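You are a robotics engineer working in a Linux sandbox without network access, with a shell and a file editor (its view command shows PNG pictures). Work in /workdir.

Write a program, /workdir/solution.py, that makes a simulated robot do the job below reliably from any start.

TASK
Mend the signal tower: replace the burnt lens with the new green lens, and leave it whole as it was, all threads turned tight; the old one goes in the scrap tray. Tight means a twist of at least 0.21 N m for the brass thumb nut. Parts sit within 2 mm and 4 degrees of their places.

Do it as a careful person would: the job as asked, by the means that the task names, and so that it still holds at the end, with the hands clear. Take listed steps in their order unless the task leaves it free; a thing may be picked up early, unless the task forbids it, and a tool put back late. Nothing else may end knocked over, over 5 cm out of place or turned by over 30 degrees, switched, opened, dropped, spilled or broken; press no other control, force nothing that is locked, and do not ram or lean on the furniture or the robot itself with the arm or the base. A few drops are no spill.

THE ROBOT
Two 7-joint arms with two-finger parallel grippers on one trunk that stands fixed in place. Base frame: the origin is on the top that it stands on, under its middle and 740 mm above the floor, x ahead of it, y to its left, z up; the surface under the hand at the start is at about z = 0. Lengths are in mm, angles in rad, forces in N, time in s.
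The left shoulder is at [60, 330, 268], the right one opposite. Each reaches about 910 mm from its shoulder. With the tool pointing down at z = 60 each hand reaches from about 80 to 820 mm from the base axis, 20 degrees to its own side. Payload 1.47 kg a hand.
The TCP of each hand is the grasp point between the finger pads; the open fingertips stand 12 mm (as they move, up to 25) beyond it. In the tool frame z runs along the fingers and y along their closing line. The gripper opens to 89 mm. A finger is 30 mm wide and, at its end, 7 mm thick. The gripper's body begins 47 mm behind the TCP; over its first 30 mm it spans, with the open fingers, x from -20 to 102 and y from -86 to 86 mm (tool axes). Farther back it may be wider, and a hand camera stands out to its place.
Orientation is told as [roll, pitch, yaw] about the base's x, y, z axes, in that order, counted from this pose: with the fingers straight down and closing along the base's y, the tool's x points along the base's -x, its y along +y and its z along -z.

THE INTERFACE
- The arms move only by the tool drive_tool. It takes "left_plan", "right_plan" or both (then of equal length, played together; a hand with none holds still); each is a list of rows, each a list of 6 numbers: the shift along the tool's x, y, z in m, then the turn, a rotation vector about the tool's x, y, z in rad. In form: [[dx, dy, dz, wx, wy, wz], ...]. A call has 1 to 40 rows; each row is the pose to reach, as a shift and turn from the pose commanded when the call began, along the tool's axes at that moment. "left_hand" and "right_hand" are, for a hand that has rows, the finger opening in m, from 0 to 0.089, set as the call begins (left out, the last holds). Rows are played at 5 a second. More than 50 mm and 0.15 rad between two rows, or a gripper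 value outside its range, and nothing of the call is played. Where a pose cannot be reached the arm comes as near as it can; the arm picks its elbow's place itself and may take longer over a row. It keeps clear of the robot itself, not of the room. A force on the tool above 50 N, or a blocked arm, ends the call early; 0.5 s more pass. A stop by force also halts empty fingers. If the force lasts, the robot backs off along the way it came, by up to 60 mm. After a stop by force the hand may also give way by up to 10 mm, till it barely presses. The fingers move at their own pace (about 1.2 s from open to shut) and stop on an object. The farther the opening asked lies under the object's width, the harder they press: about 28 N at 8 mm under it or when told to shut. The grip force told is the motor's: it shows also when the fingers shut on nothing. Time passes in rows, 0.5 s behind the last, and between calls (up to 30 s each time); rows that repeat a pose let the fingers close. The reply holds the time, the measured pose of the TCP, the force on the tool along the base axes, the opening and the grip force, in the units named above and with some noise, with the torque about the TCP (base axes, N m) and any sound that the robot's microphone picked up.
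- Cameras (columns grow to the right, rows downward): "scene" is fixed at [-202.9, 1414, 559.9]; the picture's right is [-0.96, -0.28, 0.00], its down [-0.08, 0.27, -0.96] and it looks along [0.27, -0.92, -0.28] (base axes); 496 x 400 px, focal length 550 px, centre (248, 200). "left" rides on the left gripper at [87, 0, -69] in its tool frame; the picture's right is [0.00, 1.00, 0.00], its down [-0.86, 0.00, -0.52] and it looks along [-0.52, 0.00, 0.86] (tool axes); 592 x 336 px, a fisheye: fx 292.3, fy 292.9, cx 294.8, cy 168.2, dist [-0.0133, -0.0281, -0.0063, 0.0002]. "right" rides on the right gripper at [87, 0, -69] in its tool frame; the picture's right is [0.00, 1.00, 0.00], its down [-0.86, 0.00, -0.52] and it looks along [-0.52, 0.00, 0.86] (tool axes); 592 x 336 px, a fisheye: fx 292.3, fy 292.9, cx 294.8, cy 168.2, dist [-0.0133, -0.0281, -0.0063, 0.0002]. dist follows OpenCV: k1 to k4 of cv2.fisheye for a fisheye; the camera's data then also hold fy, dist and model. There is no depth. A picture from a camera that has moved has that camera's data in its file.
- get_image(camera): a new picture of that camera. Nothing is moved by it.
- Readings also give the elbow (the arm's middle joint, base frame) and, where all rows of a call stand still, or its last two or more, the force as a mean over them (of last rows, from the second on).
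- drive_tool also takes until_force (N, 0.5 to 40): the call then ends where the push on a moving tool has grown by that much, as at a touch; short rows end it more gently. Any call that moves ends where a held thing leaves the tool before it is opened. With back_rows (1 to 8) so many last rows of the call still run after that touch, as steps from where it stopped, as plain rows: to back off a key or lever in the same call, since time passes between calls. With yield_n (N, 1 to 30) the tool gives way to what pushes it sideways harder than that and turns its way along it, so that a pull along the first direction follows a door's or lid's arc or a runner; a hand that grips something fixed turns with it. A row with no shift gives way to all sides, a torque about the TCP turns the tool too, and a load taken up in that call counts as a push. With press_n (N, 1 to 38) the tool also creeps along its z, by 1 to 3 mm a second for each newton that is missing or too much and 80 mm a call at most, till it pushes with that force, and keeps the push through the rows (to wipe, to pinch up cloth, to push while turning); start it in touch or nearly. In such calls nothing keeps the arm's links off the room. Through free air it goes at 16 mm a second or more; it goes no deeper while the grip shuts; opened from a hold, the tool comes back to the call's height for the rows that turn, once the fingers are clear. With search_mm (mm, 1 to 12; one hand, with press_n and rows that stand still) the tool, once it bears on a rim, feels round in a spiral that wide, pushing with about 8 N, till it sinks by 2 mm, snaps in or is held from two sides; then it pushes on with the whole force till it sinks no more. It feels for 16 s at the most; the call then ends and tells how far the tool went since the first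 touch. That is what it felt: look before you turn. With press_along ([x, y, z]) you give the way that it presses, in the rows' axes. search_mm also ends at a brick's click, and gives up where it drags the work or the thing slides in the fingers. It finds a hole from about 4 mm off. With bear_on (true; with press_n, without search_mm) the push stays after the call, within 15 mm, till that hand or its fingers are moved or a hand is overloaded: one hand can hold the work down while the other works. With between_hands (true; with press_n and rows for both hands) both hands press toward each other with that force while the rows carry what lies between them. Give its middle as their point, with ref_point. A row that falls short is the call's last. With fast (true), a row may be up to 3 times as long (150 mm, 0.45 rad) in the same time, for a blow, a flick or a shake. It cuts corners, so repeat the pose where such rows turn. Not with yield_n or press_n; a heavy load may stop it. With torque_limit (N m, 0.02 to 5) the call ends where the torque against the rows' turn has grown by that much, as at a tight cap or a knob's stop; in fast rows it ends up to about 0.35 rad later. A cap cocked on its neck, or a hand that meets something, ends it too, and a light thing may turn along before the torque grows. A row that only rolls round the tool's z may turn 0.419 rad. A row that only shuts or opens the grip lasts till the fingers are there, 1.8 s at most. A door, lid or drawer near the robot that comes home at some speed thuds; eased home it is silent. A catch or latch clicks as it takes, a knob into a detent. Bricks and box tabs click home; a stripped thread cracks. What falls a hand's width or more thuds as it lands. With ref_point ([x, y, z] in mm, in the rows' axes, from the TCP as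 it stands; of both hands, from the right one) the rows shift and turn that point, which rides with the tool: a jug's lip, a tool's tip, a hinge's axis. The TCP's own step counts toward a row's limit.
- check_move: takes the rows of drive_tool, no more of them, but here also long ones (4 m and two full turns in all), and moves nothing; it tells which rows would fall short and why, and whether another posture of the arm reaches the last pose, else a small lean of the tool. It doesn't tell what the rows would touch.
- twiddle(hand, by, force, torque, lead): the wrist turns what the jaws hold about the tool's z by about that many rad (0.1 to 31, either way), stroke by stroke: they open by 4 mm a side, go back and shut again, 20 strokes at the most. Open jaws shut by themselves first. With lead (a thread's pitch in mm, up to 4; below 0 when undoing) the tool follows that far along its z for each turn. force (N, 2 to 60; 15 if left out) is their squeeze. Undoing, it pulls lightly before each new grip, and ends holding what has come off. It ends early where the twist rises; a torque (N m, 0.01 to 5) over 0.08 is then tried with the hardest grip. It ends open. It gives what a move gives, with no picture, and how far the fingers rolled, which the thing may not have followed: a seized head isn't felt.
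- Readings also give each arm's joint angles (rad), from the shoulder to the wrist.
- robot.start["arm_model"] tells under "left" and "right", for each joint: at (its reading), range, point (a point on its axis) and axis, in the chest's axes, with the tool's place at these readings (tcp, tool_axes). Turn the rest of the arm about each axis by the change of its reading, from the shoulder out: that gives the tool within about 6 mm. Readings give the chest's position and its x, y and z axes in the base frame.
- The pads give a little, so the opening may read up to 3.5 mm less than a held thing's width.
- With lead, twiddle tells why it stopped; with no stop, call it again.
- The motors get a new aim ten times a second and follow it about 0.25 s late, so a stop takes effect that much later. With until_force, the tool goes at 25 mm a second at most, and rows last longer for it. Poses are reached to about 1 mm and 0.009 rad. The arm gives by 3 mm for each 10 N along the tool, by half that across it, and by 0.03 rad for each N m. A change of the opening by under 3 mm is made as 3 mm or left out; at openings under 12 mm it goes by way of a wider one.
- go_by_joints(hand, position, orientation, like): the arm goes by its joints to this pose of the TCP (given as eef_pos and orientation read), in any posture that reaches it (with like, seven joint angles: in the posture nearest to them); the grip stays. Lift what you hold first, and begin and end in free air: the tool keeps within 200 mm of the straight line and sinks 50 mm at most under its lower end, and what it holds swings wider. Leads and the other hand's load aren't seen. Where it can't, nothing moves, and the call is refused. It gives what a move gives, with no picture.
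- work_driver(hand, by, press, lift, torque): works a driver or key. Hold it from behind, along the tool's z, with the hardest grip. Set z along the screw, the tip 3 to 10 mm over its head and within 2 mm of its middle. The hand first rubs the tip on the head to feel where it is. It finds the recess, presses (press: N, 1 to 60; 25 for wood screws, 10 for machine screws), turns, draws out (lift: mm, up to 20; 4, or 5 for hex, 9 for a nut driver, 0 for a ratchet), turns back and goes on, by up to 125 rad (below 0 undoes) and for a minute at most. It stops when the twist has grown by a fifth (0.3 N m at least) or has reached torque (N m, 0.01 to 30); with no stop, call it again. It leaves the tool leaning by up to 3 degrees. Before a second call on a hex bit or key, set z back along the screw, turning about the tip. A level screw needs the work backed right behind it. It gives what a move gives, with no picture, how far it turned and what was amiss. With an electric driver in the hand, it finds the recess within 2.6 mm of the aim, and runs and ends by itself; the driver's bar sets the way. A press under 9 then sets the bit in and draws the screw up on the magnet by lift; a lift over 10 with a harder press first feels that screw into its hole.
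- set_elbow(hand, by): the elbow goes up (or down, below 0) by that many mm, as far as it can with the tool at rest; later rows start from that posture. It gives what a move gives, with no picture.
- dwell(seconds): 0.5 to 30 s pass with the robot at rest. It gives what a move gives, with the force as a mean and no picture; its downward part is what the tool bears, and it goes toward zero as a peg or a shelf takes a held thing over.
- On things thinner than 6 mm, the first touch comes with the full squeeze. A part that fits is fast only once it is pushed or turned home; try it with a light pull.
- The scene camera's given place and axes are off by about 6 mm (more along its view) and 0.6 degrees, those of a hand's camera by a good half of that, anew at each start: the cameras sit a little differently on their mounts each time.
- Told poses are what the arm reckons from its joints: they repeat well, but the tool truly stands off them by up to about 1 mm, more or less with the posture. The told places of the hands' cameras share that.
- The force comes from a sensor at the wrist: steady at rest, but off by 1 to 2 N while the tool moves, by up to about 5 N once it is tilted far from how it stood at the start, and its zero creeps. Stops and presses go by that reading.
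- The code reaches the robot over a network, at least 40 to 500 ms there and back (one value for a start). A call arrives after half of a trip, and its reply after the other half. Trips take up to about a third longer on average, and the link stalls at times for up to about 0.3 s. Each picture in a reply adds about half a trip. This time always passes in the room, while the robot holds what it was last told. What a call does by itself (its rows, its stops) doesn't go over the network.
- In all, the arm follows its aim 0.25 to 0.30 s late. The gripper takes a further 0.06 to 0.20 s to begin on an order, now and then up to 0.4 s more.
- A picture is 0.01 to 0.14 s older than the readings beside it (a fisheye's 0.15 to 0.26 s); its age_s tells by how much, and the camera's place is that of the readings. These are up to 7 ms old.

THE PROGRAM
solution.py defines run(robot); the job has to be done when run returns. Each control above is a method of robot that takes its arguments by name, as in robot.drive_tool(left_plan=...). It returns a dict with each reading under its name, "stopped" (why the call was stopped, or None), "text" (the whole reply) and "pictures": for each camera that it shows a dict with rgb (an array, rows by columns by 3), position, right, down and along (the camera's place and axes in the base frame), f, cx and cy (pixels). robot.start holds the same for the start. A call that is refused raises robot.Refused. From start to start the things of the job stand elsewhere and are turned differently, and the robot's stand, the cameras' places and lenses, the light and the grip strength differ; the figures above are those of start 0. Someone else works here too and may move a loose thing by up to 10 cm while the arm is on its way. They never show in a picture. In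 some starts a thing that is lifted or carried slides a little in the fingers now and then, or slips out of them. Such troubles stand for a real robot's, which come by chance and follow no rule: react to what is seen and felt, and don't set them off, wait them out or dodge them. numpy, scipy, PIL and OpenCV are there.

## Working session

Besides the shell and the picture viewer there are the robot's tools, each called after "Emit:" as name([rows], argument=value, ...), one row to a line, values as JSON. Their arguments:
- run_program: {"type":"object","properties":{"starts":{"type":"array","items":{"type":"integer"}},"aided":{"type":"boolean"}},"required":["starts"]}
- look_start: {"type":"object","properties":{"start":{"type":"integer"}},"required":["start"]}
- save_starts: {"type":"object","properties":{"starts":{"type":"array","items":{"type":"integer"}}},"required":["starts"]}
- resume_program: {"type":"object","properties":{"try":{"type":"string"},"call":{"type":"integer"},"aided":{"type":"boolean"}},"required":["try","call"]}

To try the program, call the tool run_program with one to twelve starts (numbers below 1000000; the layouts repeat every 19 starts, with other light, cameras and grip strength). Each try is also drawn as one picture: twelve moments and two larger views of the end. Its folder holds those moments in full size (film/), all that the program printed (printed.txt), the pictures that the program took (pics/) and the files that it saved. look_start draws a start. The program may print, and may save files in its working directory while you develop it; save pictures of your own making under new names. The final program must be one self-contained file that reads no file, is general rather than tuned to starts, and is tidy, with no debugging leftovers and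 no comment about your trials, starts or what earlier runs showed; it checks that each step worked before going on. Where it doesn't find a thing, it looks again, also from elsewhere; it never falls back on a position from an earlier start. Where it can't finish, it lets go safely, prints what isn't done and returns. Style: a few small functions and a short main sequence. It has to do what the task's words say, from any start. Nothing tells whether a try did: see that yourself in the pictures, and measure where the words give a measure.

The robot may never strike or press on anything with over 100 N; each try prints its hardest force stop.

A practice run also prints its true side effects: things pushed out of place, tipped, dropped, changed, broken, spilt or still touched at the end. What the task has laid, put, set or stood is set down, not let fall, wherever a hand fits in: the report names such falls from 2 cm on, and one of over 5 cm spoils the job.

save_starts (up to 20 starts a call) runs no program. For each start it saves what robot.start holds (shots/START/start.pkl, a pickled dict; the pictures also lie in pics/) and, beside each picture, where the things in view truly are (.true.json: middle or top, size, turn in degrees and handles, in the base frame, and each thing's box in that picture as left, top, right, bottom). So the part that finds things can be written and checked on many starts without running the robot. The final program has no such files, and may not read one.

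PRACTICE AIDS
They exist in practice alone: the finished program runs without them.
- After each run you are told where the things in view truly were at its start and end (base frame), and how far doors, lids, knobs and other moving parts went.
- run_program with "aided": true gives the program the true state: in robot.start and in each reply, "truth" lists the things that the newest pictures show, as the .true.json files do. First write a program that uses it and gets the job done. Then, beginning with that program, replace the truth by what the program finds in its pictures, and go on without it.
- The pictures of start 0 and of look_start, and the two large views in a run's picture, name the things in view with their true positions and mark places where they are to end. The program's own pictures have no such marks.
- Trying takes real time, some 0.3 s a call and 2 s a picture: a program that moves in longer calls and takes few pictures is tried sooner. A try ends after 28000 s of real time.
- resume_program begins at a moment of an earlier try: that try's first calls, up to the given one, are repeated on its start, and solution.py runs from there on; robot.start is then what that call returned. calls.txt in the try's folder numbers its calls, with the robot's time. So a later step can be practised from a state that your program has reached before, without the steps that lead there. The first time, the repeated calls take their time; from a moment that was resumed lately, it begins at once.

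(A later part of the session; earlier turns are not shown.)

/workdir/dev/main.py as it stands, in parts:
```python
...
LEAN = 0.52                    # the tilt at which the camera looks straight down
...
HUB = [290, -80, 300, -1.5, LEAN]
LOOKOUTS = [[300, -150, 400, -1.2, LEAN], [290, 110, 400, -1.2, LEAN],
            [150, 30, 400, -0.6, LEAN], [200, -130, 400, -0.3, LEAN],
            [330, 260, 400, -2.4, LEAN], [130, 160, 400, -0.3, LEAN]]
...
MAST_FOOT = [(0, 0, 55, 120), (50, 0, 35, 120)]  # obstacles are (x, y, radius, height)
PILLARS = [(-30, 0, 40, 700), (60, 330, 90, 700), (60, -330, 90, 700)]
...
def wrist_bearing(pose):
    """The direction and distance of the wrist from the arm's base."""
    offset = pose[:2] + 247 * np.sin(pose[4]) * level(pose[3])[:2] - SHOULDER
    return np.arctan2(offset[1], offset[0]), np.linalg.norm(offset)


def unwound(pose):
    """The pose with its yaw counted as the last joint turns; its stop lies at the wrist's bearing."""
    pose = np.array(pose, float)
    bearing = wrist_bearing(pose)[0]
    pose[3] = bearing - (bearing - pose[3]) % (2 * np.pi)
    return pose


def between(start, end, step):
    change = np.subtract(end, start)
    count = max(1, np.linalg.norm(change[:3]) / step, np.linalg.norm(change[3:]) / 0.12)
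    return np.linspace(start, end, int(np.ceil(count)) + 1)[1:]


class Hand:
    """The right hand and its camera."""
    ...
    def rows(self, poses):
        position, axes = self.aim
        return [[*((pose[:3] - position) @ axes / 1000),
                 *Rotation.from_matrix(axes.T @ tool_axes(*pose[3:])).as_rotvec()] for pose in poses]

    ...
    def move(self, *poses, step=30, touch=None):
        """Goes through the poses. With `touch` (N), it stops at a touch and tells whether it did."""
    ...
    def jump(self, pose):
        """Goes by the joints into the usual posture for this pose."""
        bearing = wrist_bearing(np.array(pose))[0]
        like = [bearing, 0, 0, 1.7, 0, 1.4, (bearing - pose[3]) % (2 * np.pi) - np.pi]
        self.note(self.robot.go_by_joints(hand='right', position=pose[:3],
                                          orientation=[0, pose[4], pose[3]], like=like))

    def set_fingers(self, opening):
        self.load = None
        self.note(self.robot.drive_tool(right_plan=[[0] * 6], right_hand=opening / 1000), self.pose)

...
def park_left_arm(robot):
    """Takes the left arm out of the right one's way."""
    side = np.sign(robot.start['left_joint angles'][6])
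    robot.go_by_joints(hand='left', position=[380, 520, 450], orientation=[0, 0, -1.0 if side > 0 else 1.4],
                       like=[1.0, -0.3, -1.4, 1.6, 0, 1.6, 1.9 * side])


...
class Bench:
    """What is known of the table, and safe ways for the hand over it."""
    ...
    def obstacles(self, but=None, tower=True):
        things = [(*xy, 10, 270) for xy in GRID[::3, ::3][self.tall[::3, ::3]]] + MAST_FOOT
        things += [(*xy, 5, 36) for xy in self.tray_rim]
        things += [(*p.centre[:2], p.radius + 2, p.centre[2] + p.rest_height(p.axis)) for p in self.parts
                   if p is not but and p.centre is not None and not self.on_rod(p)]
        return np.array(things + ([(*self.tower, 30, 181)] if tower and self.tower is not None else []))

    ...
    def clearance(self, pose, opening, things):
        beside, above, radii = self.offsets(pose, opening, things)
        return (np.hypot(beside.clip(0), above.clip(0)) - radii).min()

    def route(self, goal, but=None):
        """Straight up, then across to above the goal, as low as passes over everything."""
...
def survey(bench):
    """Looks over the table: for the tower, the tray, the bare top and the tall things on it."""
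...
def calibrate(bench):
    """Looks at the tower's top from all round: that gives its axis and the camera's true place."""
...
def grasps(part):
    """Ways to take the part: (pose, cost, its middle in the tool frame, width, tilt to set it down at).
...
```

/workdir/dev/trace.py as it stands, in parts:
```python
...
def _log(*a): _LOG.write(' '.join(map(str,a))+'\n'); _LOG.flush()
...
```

```bash
cd /workdir; cat > dev/probe_reach.py <<'E'
def probe(robot):
    b=Bench(Hand(robot)); h=b.hand; park_left_arm(robot); h.jump(LOOKOUTS[0]); survey(b); calibrate(b)
    g=b.parts[5]; g.centre=np.array(_TRUTH['green lens']['centre'],float)
    h.move(*b.route(np.array(HUB))); h.set_fingers(66)
    _log('MAP',g.centre,b.tower)
    for tilt in (LEAN,0.35,0):
        g.tilt=tilt; s1=s2=s3=s4=''
        W=sorted([unwound(w[0]) for w in grasps(g)],key=lambda p:wrap(p[3]))
        for pose in W:
            way=b.route(pose,g); path=np.vstack([between(a,c,30) for a,c in zip([h.pose,*way],[*way,pose])])
            some=path[np.linspace(0,len(path)-1,min(len(path),40)).round().astype(int)]
            try: t=robot._r.check_move(right_plan=h.rows(some))['text']
            except robot.Refused as e: t='refused'
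            s1+='  '+('Y' if 'every row' in t else 'o' if 'other arm' in t else 'b' if 'body' in t else 'R' if t=='refused' else 'j' if 'joint' in t else 's' if 'itself' in t else '-')
            O=b.obstacles(g); O2=np.array([o for o in O if tuple(o) not in MAST_FOOT])
            s2+='%3d'%min(b.clearance(pose,66,O2),99); s3+='%3d'%np.clip(b.clearance(pose,66,np.array(MAST_FOOT+PILLARS)),-9,99); s4+='%3d'%(wrist_bearing(pose)[1]/10)
        _log('MAP',tilt,s1); 
        if tilt==LEAN: _log('MAP room',s2); _log('MAP robo',s3); _log('MAP span',s4)
def wrap(a): return (a+np.pi+.01)%(2*np.pi)-np.pi
E
cat dev/main.py dev/trace.py dev/probe_reach.py > solution.py
```

```text
(no output)
```

Emit:
run_program(starts=[57,60,61,62,63,64,66,70,72,73,75,71], aided=true)

```text
start 57: the program ran to its end; ended at 59 s after 140 calls; force stops 0; side effects: none; picture: runs/023_start57/film.png
truly, at the start (base frame, mm): green lens middle [60.0, 106.0, 20.0], turned -24.0 degrees; orange lens middle [185.0, 150.0, 96.0], turned -90.0 degrees; red lens middle [185.0, 150.0, 132.0], turned -90.0 degrees; grey tower cover middle [185.0, 150.0, 157.0], turned -90.0 degrees; brass thumb nut middle [185.0, 150.0, 173.0], turned -90.0 degrees; burnt lens middle [185.0, 150.0, 60.0], turned -90.0 degrees; scrap tray top [274.0, -138.0, 4.0], turned -106.0 degrees; leaflet middle [425.0, 445.0, 133.0], turned -89.0 degrees; scrap tray middle [274.0, -138.0, 18.0], turned -106.0 degrees
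truly, at the end (base frame, mm): green lens middle [60.0, 106.0, 20.0], turned -24.0 degrees; orange lens middle [185.0, 150.0, 96.0], turned -90.0 degrees; red lens middle [185.0, 150.0, 132.0], turned -90.0 degrees; grey tower cover middle [185.0, 150.0, 157.0], turned -90.0 degrees; brass thumb nut middle [185.0, 150.0, 173.0], turned -90.0 degrees; burnt lens middle [185.0, 150.0, 60.0], turned -90.0 degrees; scrap tray top [274.0, -138.0, 4.0], turned -106.0 degrees; scrap tray middle [274.0, -138.0, 18.0], turned -106.0 degrees; leaflet middle [425.0, 445.0, 133.0], turned -89.0 degrees

start 60: the program ran to its end; ended at 94 s after 140 calls; force stops 0; side effects: none; picture: runs/023_start60/film.png
truly, at the start (base frame, mm): green lens middle [37.0, -175.0, 20.0], turned 98.0 degrees; orange lens middle [185.0, 0.0, 96.0], turned -90.0 degrees; red lens middle [185.0, 0.0, 132.0], turned -90.0 degrees; grey tower cover middle [185.0, 0.0, 157.0], turned -90.0 degrees; brass thumb nut middle [185.0, 0.0, 173.0], turned -90.0 degrees; burnt lens middle [185.0, 0.0, 60.0], turned -90.0 degrees; scrap tray top [251.0, -191.0, 4.0], turned -106.0 degrees; scrap tray middle [251.0, -191.0, 18.0], turned -106.0 degrees
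truly, at the end (base frame, mm): green lens middle [37.0, -175.0, 20.0], turned 98.0 degrees; orange lens middle [185.0, 0.0, 96.0], turned -90.0 degrees; red lens middle [185.0, 0.0, 132.0], turned -90.0 degrees; grey tower cover middle [185.0, 0.0, 157.0], turned -90.0 degrees; brass thumb nut middle [185.0, 0.0, 173.0], turned -90.0 degrees; burnt lens middle [185.0, 0.0, 60.0], turned -90.0 degrees; scrap tray top [251.0, -191.0, 4.0], turned -106.0 degrees; scrap tray middle [251.0, -191.0, 18.0], turned -106.0 degrees; leaflet middle [335.0, 352.0, 133.0], turned -108.0 degrees

start 61: the program ran to its end; ended at 64 s after 140 calls; force stops 0; side effects: none; picture: runs/023_start61/film.png
truly, at the start (base frame, mm): green lens middle [25.0, -131.0, 20.0], turned -3.0 degrees; orange lens middle [185.0, 150.0, 96.0], turned -90.0 degrees; red lens middle [185.0, 150.0, 132.0], turned -90.0 degrees; grey tower cover middle [185.0, 150.0, 157.0], turned -90.0 degrees; brass thumb nut middle [185.0, 150.0, 173.0], turned -90.0 degrees; burnt lens middle [185.0, 150.0, 60.0], turned -90.0 degrees; scrap tray top [141.0, -1.0, 4.0], turned 90.0 degrees; leaflet middle [293.0, 468.0, 133.0], turned -88.0 degrees
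truly, at the end (base frame, mm): green lens middle [25.0, -131.0, 20.0], turned -3.0 degrees; orange lens middle [185.0, 150.0, 96.0], turned -90.0 degrees; red lens middle [185.0, 150.0, 132.0], turned -90.0 degrees; grey tower cover middle [185.0, 150.0, 157.0], turned -90.0 degrees; brass thumb nut middle [185.0, 150.0, 173.0], turned -90.0 degrees; burnt lens middle [185.0, 150.0, 60.0], turned -90.0 degrees; scrap tray top [141.0, -1.0, 4.0], turned 90.0 degrees; scrap tray middle [141.0, -1.0, 18.0], turned 90.0 degrees; leaflet middle [293.0, 468.0, 133.0], turned -88.0 degrees

start 62: the program ran to its end; ended at 67 s after 140 calls; force stops 0; side effects: none; picture: runs/023_start62/film.png
truly, at the start (base frame, mm): green lens middle [115.0, -215.0, 20.0], turned 28.0 degrees; orange lens middle [135.0, 50.0, 96.0], turned -90.0 degrees; red lens middle [135.0, 50.0, 132.0], turned -90.0 degrees; grey tower cover middle [135.0, 50.0, 157.0], turned -90.0 degrees; brass thumb nut middle [135.0, 50.0, 173.0], turned -90.0 degrees; burnt lens middle [135.0, 50.0, 60.0], turned -90.0 degrees; scrap tray top [212.0, -90.0, 4.0], turned -164.0 degrees; scrap tray middle [212.0, -90.0, 18.0], turned -164.0 degrees; leaflet middle [306.0, 368.0, 133.0], turned -83.0 degrees
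truly, at the end (base frame, mm): green lens middle [115.0, -215.0, 20.0], turned 28.0 degrees; orange lens middle [135.0, 50.0, 96.0], turned -90.0 degrees; red lens middle [135.0, 50.0, 132.0], turned -90.0 degrees; grey tower cover middle [135.0, 50.0, 157.0], turned -90.0 degrees; brass thumb nut middle [135.0, 50.0, 173.0], turned -90.0 degrees; burnt lens middle [135.0, 50.0, 60.0], turned -90.0 degrees; scrap tray top [212.0, -90.0, 4.0], turned -164.0 degrees; scrap tray middle [212.0, -90.0, 18.0], turned -164.0 degrees; leaflet middle [306.0, 368.0, 133.0], turned -83.0 degrees

start 63: the program ran to its end; ended at 74 s after 140 calls; force stops 0; side effects: none; picture: runs/023_start63/film.png
truly, at the start (base frame, mm): green lens middle [177.0, -246.0, 20.0], turned 12.0 degrees; orange lens middle [185.0, 0.0, 96.0], turned -90.0 degrees; red lens middle [185.0, 0.0, 132.0], turned -90.0 degrees; grey tower cover middle [185.0, 0.0, 157.0], turned -90.0 degrees; brass thumb nut middle [185.0, 0.0, 173.0], turned -90.0 degrees; burnt lens middle [185.0, 0.0, 60.0], turned -90.0 degrees; scrap tray top [293.0, -157.0, 4.0], turned -101.0 degrees; scrap tray middle [293.0, -157.0, 18.0], turned -101.0 degrees; leaflet middle [318.0, 322.0, 133.0], turned -107.0 degrees
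truly, at the end (base frame, mm): green lens middle [177.0, -246.0, 20.0], turned 12.0 degrees; orange lens middle [185.0, 0.0, 96.0], turned -90.0 degrees; red lens middle [185.0, 0.0, 132.0], turned -90.0 degrees; grey tower cover middle [185.0, 0.0, 157.0], turned -90.0 degrees; brass thumb nut middle [185.0, 0.0, 173.0], turned -90.0 degrees; burnt lens middle [185.0, 0.0, 60.0], turned -90.0 degrees; scrap tray top [293.0, -157.0, 4.0], turned -101.0 degrees; scrap tray middle [293.0, -157.0, 18.0], turned -101.0 degrees; leaflet middle [318.0, 322.0, 133.0], turned -107.0 degrees

start 64: the program ran to its end; ended at 88 s after 140 calls; force stops 0; side effects: none; picture: runs/023_start64/film.png
truly, at the start (base frame, mm): green lens middle [103.0, 136.0, 20.0], turned -165.0 degrees; orange lens middle [135.0, 50.0, 96.0], turned -90.0 degrees; red lens middle [135.0, 50.0, 132.0], turned -90.0 degrees; grey tower cover middle [135.0, 50.0, 157.0], turned -90.0 degrees; brass thumb nut middle [135.0, 50.0, 173.0], turned -90.0 degrees; burnt lens middle [135.0, 50.0, 60.0], turned -90.0 degrees; scrap tray top [48.0, -160.0, 4.0], turned 25.0 degrees; leaflet middle [321.0, 406.0, 133.0], turned -92.0 degrees
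truly, at the end (base frame, mm): green lens middle [103.0, 136.0, 20.0], turned -165.0 degrees; orange lens middle [135.0, 50.0, 96.0], turned -90.0 degrees; red lens middle [135.0, 50.0, 132.0], turned -90.0 degrees; grey tower cover middle [135.0, 50.0, 157.0], turned -90.0 degrees; brass thumb nut middle [135.0, 50.0, 173.0], turned -90.0 degrees; burnt lens middle [135.0, 50.0, 60.0], turned -90.0 degrees; scrap tray top [48.0, -160.0, 4.0], turned 25.0 degrees; scrap tray middle [48.0, -160.0, 18.0], turned 25.0 degrees; leaflet middle [321.0, 406.0, 133.0], turned -92.0 degrees

start 66: the program ran to its end; ended at 89 s after 140 calls; force stops 0; side effects: none; picture: runs/023_start66/film.png
truly, at the start (base frame, mm): green lens middle [172.0, -203.0, 20.0], turned 166.0 degrees; orange lens middle [185.0, 0.0, 96.0], turned -90.0 degrees; red lens middle [185.0, 0.0, 132.0], turned -90.0 degrees; grey tower cover middle [185.0, 0.0, 157.0], turned -90.0 degrees; brass thumb nut middle [185.0, 0.0, 173.0], turned -90.0 degrees; burnt lens middle [185.0, 0.0, 60.0], turned -90.0 degrees; scrap tray top [303.0, -136.0, 4.0], turned -177.0 degrees; leaflet middle [294.0, 296.0, 133.0], turned -96.0 degrees; scrap tray middle [303.0, -136.0, 18.0], turned -177.0 degrees
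truly, at the end (base frame, mm): green lens middle [172.0, -203.0, 20.0], turned 166.0 degrees; orange lens middle [185.0, 0.0, 96.0], turned -90.0 degrees; red lens middle [185.0, 0.0, 132.0], turned -90.0 degrees; grey tower cover middle [185.0, 0.0, 157.0], turned -90.0 degrees; brass thumb nut middle [185.0, 0.0, 173.0], turned -90.0 degrees; burnt lens middle [185.0, 0.0, 60.0], turned -90.0 degrees; scrap tray top [303.0, -136.0, 4.0], turned -177.0 degrees; scrap tray middle [303.0, -136.0, 18.0], turned -177.0 degrees; leaflet middle [294.0, 296.0, 133.0], turned -96.0 degrees

start 70: the program ran to its end; ended at 76 s after 140 calls; force stops 0; side effects: none; picture: runs/023_start70/film.png
truly, at the start (base frame, mm): green lens middle [17.0, -124.0, 20.0], turned 142.0 degrees; orange lens middle [185.0, 100.0, 96.0], turned -90.0 degrees; red lens middle [185.0, 100.0, 132.0], turned -90.0 degrees; grey tower cover middle [185.0, 100.0, 157.0], turned -90.0 degrees; brass thumb nut middle [185.0, 100.0, 173.0], turned -90.0 degrees; burnt lens middle [185.0, 100.0, 60.0], turned -90.0 degrees; scrap tray top [205.0, -82.0, 4.0], turned 145.0 degrees; scrap tray middle [205.0, -82.0, 18.0], turned 145.0 degrees
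truly, at the end (base frame, mm): green lens middle [17.0, -124.0, 20.0], turned 142.0 degrees; orange lens middle [185.0, 100.0, 96.0], turned -90.0 degrees; red lens middle [185.0, 100.0, 132.0], turned -90.0 degrees; grey tower cover middle [185.0, 100.0, 157.0], turned -90.0 degrees; brass thumb nut middle [185.0, 100.0, 173.0], turned -90.0 degrees; burnt lens middle [185.0, 100.0, 60.0], turned -90.0 degrees; scrap tray top [205.0, -82.0, 4.0], turned 145.0 degrees; scrap tray middle [205.0, -82.0, 18.0], turned 145.0 degrees; leaflet middle [353.0, 469.0, 133.0], turned -95.0 degrees

start 72: the program ran to its end; ended at 98 s after 140 calls; force stops 0; side effects: none; picture: runs/023_start72/film.png
truly, at the start (base frame, mm): green lens middle [21.0, -117.0, 20.0], turned -63.0 degrees; orange lens middle [135.0, 150.0, 96.0], turned -90.0 degrees; red lens middle [135.0, 150.0, 132.0], turned -90.0 degrees; grey tower cover middle [135.0, 150.0, 157.0], turned -90.0 degrees; brass thumb nut middle [135.0, 150.0, 173.0], turned -90.0 degrees; burnt lens middle [135.0, 150.0, 60.0], turned -90.0 degrees; scrap tray top [154.0, -5.0, 4.0], turned 160.0 degrees; leaflet middle [332.0, 444.0, 133.0], turned -89.0 degrees
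truly, at the end (base frame, mm): green lens middle [21.0, -117.0, 20.0], turned -63.0 degrees; orange lens middle [135.0, 150.0, 96.0], turned -90.0 degrees; red lens middle [135.0, 150.0, 132.0], turned -90.0 degrees; grey tower cover middle [135.0, 150.0, 157.0], turned -90.0 degrees; brass thumb nut middle [135.0, 150.0, 173.0], turned -90.0 degrees; burnt lens middle [135.0, 150.0, 60.0], turned -90.0 degrees; scrap tray top [154.0, -5.0, 4.0], turned 160.0 degrees; scrap tray middle [154.0, -5.0, 18.0], turned 160.0 degrees; leaflet middle [332.0, 444.0, 133.0], turned -89.0 degrees

start 73: the program ran to its end; ended at 60 s after 140 calls; force stops 0; side effects: none; picture: runs/023_start73/film.png
truly, at the start (base frame, mm): green lens middle [12.0, -203.0, 20.0], turned 42.0 degrees; orange lens middle [185.0, 100.0, 96.0], turned -90.0 degrees; red lens middle [185.0, 100.0, 132.0], turned -90.0 degrees; grey tower cover middle [185.0, 100.0, 157.0], turned -90.0 degrees; brass thumb nut middle [185.0, 100.0, 173.0], turned -90.0 degrees; burnt lens middle [185.0, 100.0, 60.0], turned -90.0 degrees; scrap tray top [211.0, -114.0, 4.0], turned -85.0 degrees; leaflet middle [301.0, 451.0, 133.0], turned -90.0 degrees
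truly, at the end (base frame, mm): green lens middle [12.0, -203.0, 20.0], turned 42.0 degrees; orange lens middle [185.0, 100.0, 96.0], turned -90.0 degrees; red lens middle [185.0, 100.0, 132.0], turned -90.0 degrees; grey tower cover middle [185.0, 100.0, 157.0], turned -90.0 degrees; brass thumb nut middle [185.0, 100.0, 173.0], turned -90.0 degrees; burnt lens middle [185.0, 100.0, 60.0], turned -90.0 degrees; scrap tray top [211.0, -114.0, 4.0], turned -85.0 degrees; scrap tray middle [211.0, -114.0, 18.0], turned -85.0 degrees; leaflet middle [301.0, 451.0, 133.0], turned -90.0 degrees

start 75: the program ran to its end; ended at 56 s after 140 calls; force stops 0; side effects: none; picture: runs/023_start75/film.png
truly, at the start (base frame, mm): green lens middle [3.0, 150.0, 20.0], turned -91.0 degrees; orange lens middle [185.0, 200.0, 96.0], turned -90.0 degrees; red lens middle [185.0, 200.0, 132.0], turned -90.0 degrees; grey tower cover middle [185.0, 200.0, 157.0], turned -90.0 degrees; brass thumb nut middle [185.0, 200.0, 173.0], turned -90.0 degrees; burnt lens middle [185.0, 200.0, 60.0], turned -90.0 degrees; scrap tray top [132.0, -49.0, 4.0], turned -96.0 degrees; leaflet middle [339.0, 535.0, 133.0], turned -84.0 degrees
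truly, at the end (base frame, mm): green lens middle [3.0, 150.0, 20.0], turned -91.0 degrees; orange lens middle [185.0, 200.0, 96.0], turned -90.0 degrees; red lens middle [185.0, 200.0, 132.0], turned -90.0 degrees; grey tower cover middle [185.0, 200.0, 157.0], turned -90.0 degrees; brass thumb nut middle [185.0, 200.0, 173.0], turned -90.0 degrees; burnt lens middle [185.0, 200.0, 60.0], turned -90.0 degrees; scrap tray top [132.0, -49.0, 4.0], turned -96.0 degrees; scrap tray middle [132.0, -49.0, 18.0], turned -96.0 degrees; leaflet middle [339.0, 535.0, 133.0], turned -84.0 degrees

start 71: the program ran to its end; ended at 64 s after 140 calls; force stops 0; side effects: none; picture: runs/023_start71/film.png
truly, at the start (base frame, mm): green lens middle [103.0, -129.0, 20.0], turned 79.0 degrees; orange lens middle [185.0, 200.0, 96.0], turned -90.0 degrees; red lens middle [185.0, 200.0, 132.0], turned -90.0 degrees; grey tower cover middle [185.0, 200.0, 157.0], turned -90.0 degrees; brass thumb nut middle [185.0, 200.0, 173.0], turned -90.0 degrees; burnt lens middle [185.0, 200.0, 60.0], turned -90.0 degrees; scrap tray top [171.0, 16.0, 4.0], turned 129.0 degrees; leaflet middle [407.0, 403.0, 133.0], turned -86.0 degrees; scrap tray middle [171.0, 16.0, 18.0], turned 129.0 degrees
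truly, at the end (base frame, mm): green lens middle [103.0, -129.0, 20.0], turned 79.0 degrees; orange lens middle [185.0, 200.0, 96.0], turned -90.0 degrees; red lens middle [185.0, 200.0, 132.0], turned -90.0 degrees; grey tower cover middle [185.0, 200.0, 157.0], turned -90.0 degrees; brass thumb nut middle [185.0, 200.0, 173.0], turned -90.0 degrees; burnt lens middle [185.0, 200.0, 60.0], turned -90.0 degrees; scrap tray top [171.0, 16.0, 4.0], turned 129.0 degrees; scrap tray middle [171.0, 16.0, 18.0], turned 129.0 degrees; leaflet middle [407.0, 403.0, 133.0], turned -86.0 degrees
```

```bash
cd /workdir; python3 -c "
import numpy as np
print('yaw*10  ',''.join('%3d'%abs(round(y*10)) for y in np.arange(-16,16)*np.pi/16))"; for d in runs/023_*; do grep -h -E "^MAP|crash|SEE cal" $d/log.txt | sed 's/MAP 0 /MAP 0.00 /'; done
```

```text
yaw*10    31 29 27 26 24 22 20 18 16 14 12 10  8  6  4  2  0  2  4  6  8 10 12 14 16 18 20 22 24 26 27 29
SEE cal [184.52 150.12] [ 0.46  1.19 -6.95]
MAP [ 60. 106.  20.] [184.52 150.12]
MAP 0.52   b  b  b  b  b  b  b  b  Y  Y  Y  Y  Y  Y  Y  Y  Y  Y  Y  Y  Y  Y  Y  o  o  o  o  o  o  Y  Y  b
MAP room  51 50 49 50 53 57 62 57 45 34 24 18 15 17 13 -3-18-29-32-24-10  5 20 16 16 21 29 39 51 60 59 55
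MAP robo  -9 -9 -9 -9 -9 -9 -9 -9 -9 -9 -9 -9 -9 -9 -9 -6  3 15 27 28 11 -9 -9 -9 -9 -9 -9 -9  6 -4 -9 -9
MAP span  45 42 40 38 35 33 32 31 30 31 32 33 35 38 40 42 45 47 49 51 53 54 55 56 56 56 55 54 53 51 49 47
MAP 0.35   Y  Y  Y  Y  Y  Y  Y  Y  Y  Y  Y  Y  Y  Y  Y  Y  Y  Y  Y  Y  Y  Y  Y  Y  o  o  o  o  Y  Y  Y  Y
MAP 0.00   Y  Y  Y  Y  Y  Y  Y  Y  Y  Y  Y  Y  Y  Y  Y  Y  Y  Y  Y  Y  Y  Y  Y  Y  Y  Y  Y  Y  Y  Y  Y  Y
SEE cal [184.69  -0.29] [ 3.69  0.35 -5.68]
MAP [  37. -175.   20.] [184.69  -0.29]
MAP 0.52   j  j  j  j  j  b  b  b  j  b  b  j  j  j  j  j  Y  Y  Y  Y  Y  Y  Y  Y  Y  Y  Y  Y  Y  Y  Y  Y
MAP room  99 99 99 99 96 86 78 72 69 68 69 72 69 62 59 59 61 65 58 44 37 38 46 61 80 91 99 99 99 99 99 99
MAP robo  -2 -9 -9 -9 -9 -9 -9 -9 -9 -9 -9 -9 -9 -9 -9 -9 -9 -7  2 13 24 23 19  5 -9 -9 -9 -9 -9 11 19  7
MAP span  21 19 17 15 13 10  8  5  3  2  4  6  9 11 14 16 18 20 22 24 25 26 27 28 28 28 28 27 27 26 24 23
MAP 0.35   Y  j  j  j  j  j  j  j  b  j  j  j  j  j  j  j  b  Y  Y  Y  Y  Y  Y  Y  Y  Y  Y  Y  Y  Y  Y  Y
MAP 0.00   j  j  j  j  j  j  j  j  j  j  j  j  j  j  j  j  j  j  j  j  j  j  j  b  b  b  j  j  j  j  j  j
SEE cal [185.5  150.33] [ 0.5  -1.62 -8.05]
MAP [  25. -131.   20.] [185.5  150.33]
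MAP 0.52   Y  j  j  j  j  j  j  j  b  j  j  j  j  j  b  Y  Y  Y  Y  Y  Y  Y  Y  Y  Y  b  b  b  b  Y  Y  Y
MAP room  49 56 63 70 77 71 63 56 50 45 41 35 30 25 22 22 26 34 43 42 41 42 44 35 27 22 21 25 30 35 41 45
MAP robo  -3  3 13 24 15 -8 -9 -9 -9 -9 -9 -9 -9 -3 21 23 12  2 -4 -7 -6 -3 -9 -9 -9 -9 -9 -9 -9 -9 -7 -7
MAP span  25 23 21 19 16 14 11  9  7  7  8  9 12 14 17 19 21 24 26 27 29 30 31 32 32 32 32 32 31 30 29 27
MAP 0.35   Y  Y  Y  j  j  j  j  j  j  j  j  j  j  j  b  Y  Y  Y  Y  Y  Y  Y  Y  Y  Y  Y  Y  Y  Y  Y  Y  Y
MAP 0.00   Y  Y  Y  Y  Y  Y  Y  Y  Y  Y  Y  Y  Y  Y  Y  Y  Y  Y  Y  Y  Y  Y  Y  Y  Y  Y  Y  Y  Y  Y  Y  Y
SEE cal [133.61  49.56] [ 0.34 -1.38 -3.5 ]
MAP [ 115. -215.   20.] [133.61  49.56]
MAP 0.52   b  b  b  j  j  b  j  b  b  b  j  j  b  b  b  b  Y  Y  Y  Y  Y  Y  j  j  b  Y  Y  Y  Y  b  j  j
MAP room  32 39 46 53 60 53 45 38 31 26 22 17 11  9 11 15 17 22 29 37 36 37 33 25 18 15 11  9 12 17 22 26
MAP robo  -9 -9 -9 -9 -9 -9 -9 -9 -9 -9 -9 -9 -9 -9 -9 -9 -9 -4 -5 -9 -9 -9 -9 -9 -9 -7 -2 -6 -9 -9 -9 -9
MAP span  13 11  9  6  4  1  0  3  5  8 10 12 14 16 18 20 21 22 23 24 25 25 25 25 24 24 23 22 20 19 17 15
MAP 0.35   j  j  j  b  b  j  b  j  j  j  j  j  j  b  b  b  b  Y  Y  Y  b  b  j  j  b  Y  Y  Y  Y  b  j  j
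MAP 0.00   j  j  j  j  j  j  j  j  j  j  j  j  j  j  b  b  j  j  j  b  b  j  j  j  j  j  j  j  b  b  b  j
SEE cal [185.44   0.64] [ 0.45  1.05 -5.21]
MAP [ 177. -246.   20.] [185.44   0.64]
MAP 0.52   j  j  b  b  j  j  j  j  j  j  b  b  b  Y  Y  Y  Y  Y  Y  Y  j  j  j  j  b  Y  Y  b  j  j  j  j
MAP room  27 34 42 49 46 39 31 24 18 13 10  3  0  0  4 11 19 25 34 35 36 29 21 16  9  2  0  0  6 11 14 20
MAP robo  -9 -9 -9 -9 -9 -9 -9 -9 -9 -9 -9 -9 -9 -2  8 13  8  5  2  1  2  4  7 11 11  1 -9 -9 -9 -9 -9 -9
MAP span   8  5  3  1  2  5  7 10 12 14 16 18 20 22 23 24 25 26 27 27 27 26 26 25 24 22 21 19 17 15 13 10
MAP 0.35   j  j  j  j  j  j  j  j  j  j  b  b  b  Y  Y  Y  Y  Y  Y  Y  j  j  j  j  b  Y  Y  b  b  j  j  j
MAP 0.00   j  j  j  j  j  j  j  j  j  j  j  b  b  j  j  j  j  b  j  j  j  j  j  j  j  j  j  b  b  j  j  j
SEE cal [135.    50.65] [ 0.3   1.45 -5.6 ]
MAP [103. 136.  20.] [135.    50.65]
MAP 0.52   Y  Y  Y  Y  Y  Y  Y  Y  Y  Y  Y  Y  Y  Y  Y  Y  Y  Y  Y  Y  Y  Y  Y  o  o  o  o  o  o  b  Y  Y
MAP room  12  0-11-20-24-22-16-26-42-43-43-43-36-23-17-24-24-17-14-14  0 17 19 15 11  9  8  9 12 16 21 18
MAP robo  24 12 -9 -9 -9 -9 -9 -6  6 18 27 25 24 27 34 43 40 32 25 22 18 -5 -9 -9 -9 -9 -9 -9 -9 -9 13 22
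MAP span  47 44 42 39 37 36 34 34 34 34 35 37 39 42 44 47 49 51 53 55 57 58 59 59 59 59 58 57 55 54 52 49
MAP 0.35   Y  Y  Y  Y  Y  Y  Y  Y  Y  Y  Y  Y  Y  Y  Y  Y  Y  Y  Y  Y  Y  Y  Y  Y  Y  o  o  b  b  Y  Y  Y
MAP 0.00   Y  Y  Y  Y  Y  Y  Y  Y  Y  Y  Y  Y  Y  Y  Y  Y  Y  Y  Y  Y  Y  Y  Y  Y  Y  Y  Y  Y  Y  Y  Y  Y
SEE cal [185.16   0.51] [ 0.08  0.43 -9.43]
MAP [ 172. -203.   20.] [185.16   0.51]
MAP 0.52   j  j  j  j  b  j  j  j  j  j  j  Y  Y  Y  Y  Y  Y  Y  Y  Y  Y  j  j  j  j  Y  Y  Y  Y  Y  j  j
MAP room  45 52 48 41 34 27 22 19 12  8  6  8 11 15 17 21 26 34 36 30 22 16 11  7  6  8 12 17 22 26 32 38
MAP robo  -9 -9 -9 -9 -9 -9 -9 -9 -9 -9 -7 -5  0  8 18 30 38 34 30 28 26 27 28 31 35 37 26 14  5 -2 -6 -6
MAP span  12 10  7  5  4  4  6  8 11 13 16 18 20 22 24 25 27 28 28 29 29 29 29 28 27 26 25 23 21 19 17 15
MAP 0.35   j  j  j  j  j  j  j  j  j  j  j  b  Y  Y  Y  Y  Y  Y  Y  Y  Y  j  j  j  j  Y  Y  Y  Y  b  j  j
MAP 0.00   j  j  j  j  j  j  j  j  j  j  j  j  j  j  Y  Y  Y  Y  Y  Y  b  j  j  j  j  Y  Y  Y  j  j  j  j
SEE cal [184.73  99.89] [-2.15 -0.79  1.2 ]
MAP [  17. -124.   20.] [184.73  99.89]
MAP 0.52   Y  Y  j  j  j  j  j  j  j  j  j  j  j  j  b  Y  Y  Y  Y  Y  Y  Y  Y  b  b  j  b  b  b  Y  Y  Y
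MAP room  80 87 90 82 75 69 63 59 54 48 39 33 31 33 39 47 48 44 43 46 51 42 35 32 32 37 44 51 58 61 66 73
MAP robo  -9 -1  9 20 26  1 -9 -9 -9 -9 -9 -9 -9  0 23 13  2 -7 -9 -9 -9 -9 -9 -9 -9 -9 -9 -9 -9 -9 -9 -9
MAP span  26 24 22 20 17 15 12 10  8  8  8 10 12 14 17 19 22 24 26 28 30 31 32 33 33 33 33 33 32 31 30 28
MAP 0.35   Y  Y  Y  j  j  j  j  j  j  j  j  j  j  j  b  Y  Y  Y  Y  Y  Y  Y  Y  Y  Y  j  b  b  Y  Y  Y  Y
MAP 0.00   Y  Y  Y  Y  Y  Y  Y  Y  Y  Y  Y  Y  Y  Y  Y  Y  Y  Y  Y  Y  Y  Y  Y  Y  Y  j  Y  Y  Y  Y  Y  Y
SEE cal [185.18 200.64] [3.26 0.1  3.69]
MAP [ 103. -129.   20.] [185.18 200.64]
MAP 0.52   b  b  b  j  j  b  j  b  j  j  b  b  b  b  b  Y  Y  Y  Y  Y  Y  Y  Y  b  b  Y  Y  Y  Y  Y  Y  b
MAP room  41 46 52 59 66 61 54 47 41 36 32 26 22 20 17 18 20 24 29 36 39 40 37 28 21 18 18 19 22 26 31 37
MAP robo  18 21 19 -4 -9 -9 -9 -9 -9 -9 -9 -1 23 29 32 38 47 38 28 21 18 19 22 13  2 -9 -9 -9 -9 -9 -9  5
MAP span  21 19 16 14 12  9  8  7  8 10 12 14 17 19 22 24 26 28 29 31 32 32 33 33 33 32 31 30 29 27 26 24
MAP 0.35   b  b  b  b  j  b  b  j  j  j  j  b  b  b  b  b  Y  Y  Y  Y  Y  Y  Y  b  b  Y  Y  Y  Y  Y  Y  Y
MAP 0.00   b  b  b  b  b  b  b  b  b  b  b  b  b  b  b  b  Y  Y  Y  Y  Y  Y  b  b  b  Y  Y  Y  Y  Y  Y  b
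SEE cal [134.21 149.82] [ 2.07  2.34 -1.67]
MAP [  21. -117.   20.] [134.21 149.82]
MAP 0.52   Y  Y  j  j  j  j  j  j  j  j  j  j  j  j  Y  Y  Y  Y  Y  b  Y  Y  Y  b  b  b  b  b  b  b  b  b
MAP room  43 47 53 60 67 75 70 63 57 51 46 42 36 30 25 22 21 24 31 40 42 41 42 39 32 26 23 21 23 28 32 38
MAP robo  -9 -9  1 12 21  3 -9 -9 -9 -9 -9 -9 -9  7 18  9 -1 -9 -9 -9 -9 -9 -9 -9 -9 -9 -9 -9 -9 -9 -9 -9
MAP span  27 24 22 20 17 15 12 10  9  8  9 11 13 15 18 20 23 25 27 29 30 32 33 33 34 34 34 33 32 31 30 28
MAP 0.35   Y  Y  Y  j  j  j  j  j  j  j  j  j  j  j  Y  Y  Y  Y  Y  Y  Y  Y  Y  Y  Y  b  b  b  b  Y  Y  Y
MAP 0.00   Y  Y  Y  Y  Y  Y  Y  Y  Y  b  b  Y  Y  Y  Y  Y  Y  Y  Y  Y  Y  Y  Y  Y  Y  Y  Y  Y  Y  Y  Y  Y
SEE cal [185.34  99.23] [  2.27   0.15 -12.5 ]
MAP [  12. -203.   20.] [185.34  99.23]
MAP 0.52   j  j  j  j  b  b  b  b  j  b  b  b  b  j  j  j  b  b  b  Y  Y  Y  Y  Y  Y  b  Y  Y  Y  Y  Y  j
MAP room  99 99 99 99 99 99 99 93 83 74 69 67 68 72 78 67 60 58 61 66 73 70 67 68 71 76 83 92 99 99 99 99
MAP robo  -9 -9 -9 -9 -9 -9 -9 -9 -9 -9 -9 -9 -9 -9 -9 -9 -9 -9 -9 -9 -6  3  3  0 -9 -9 -9 -5 -3  0  5  1
MAP span  21 20 18 16 14 12  9  7  4  2  0  3  5  8 10 12 15 17 18 20 22 23 24 25 25 26 26 26 25 25 24 23
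MAP 0.35   j  j  j  j  j  j  b  b  b  j  b  b  b  j  j  j  j  b  b  Y  Y  Y  Y  Y  b  b  b  b  Y  Y  Y  Y
MAP 0.00   b  b  j  j  j  j  j  j  j  j  j  j  j  j  j  j  b  b  b  b  j  j  j  b  b  b  j  j  j  j  j  b
SEE cal [185.21 200.77] [-1.01  0.05  1.64]
MAP [  3. 150.  20.] [185.21 200.77]
MAP 0.52   b  b  b  b  b  b  b  b  b  Y  Y  Y  Y  Y  Y  Y  Y  Y  Y  Y  o  o  o  o  o  o  o  o  o  o  b  b
MAP room  99 92 82 73 67 65 66 70 78 67 59 57 60 69 48 30 18 11 12 20 34 53 74 72 74 79 87 96 99 99 99 99
MAP robo  18 11  8  7 -9 -9 -9 -9 -9 -9 -9  4 13  9  8 12 13 12 -5 -9 -9 -9 -9 -9 -9 -9 -9 -2 12 13 18 26
MAP span  51 49 46 44 41 39 37 36 35 35 36 37 39 41 43 46 48 50 53 55 57 58 59 60 61 61 60 60 58 57 55 53
MAP 0.35   Y  Y  Y  Y  Y  Y  Y  Y  Y  Y  Y  Y  Y  Y  Y  Y  Y  Y  Y  Y  o  o  o  o  o  o  o  o  o  o  Y  Y
MAP 0.00   Y  Y  Y  Y  Y  Y  Y  Y  Y  Y  Y  Y  Y  Y  Y  Y  Y  Y  Y  Y  Y  Y  Y  Y  Y  Y  Y  Y  Y  Y  Y  Y
```

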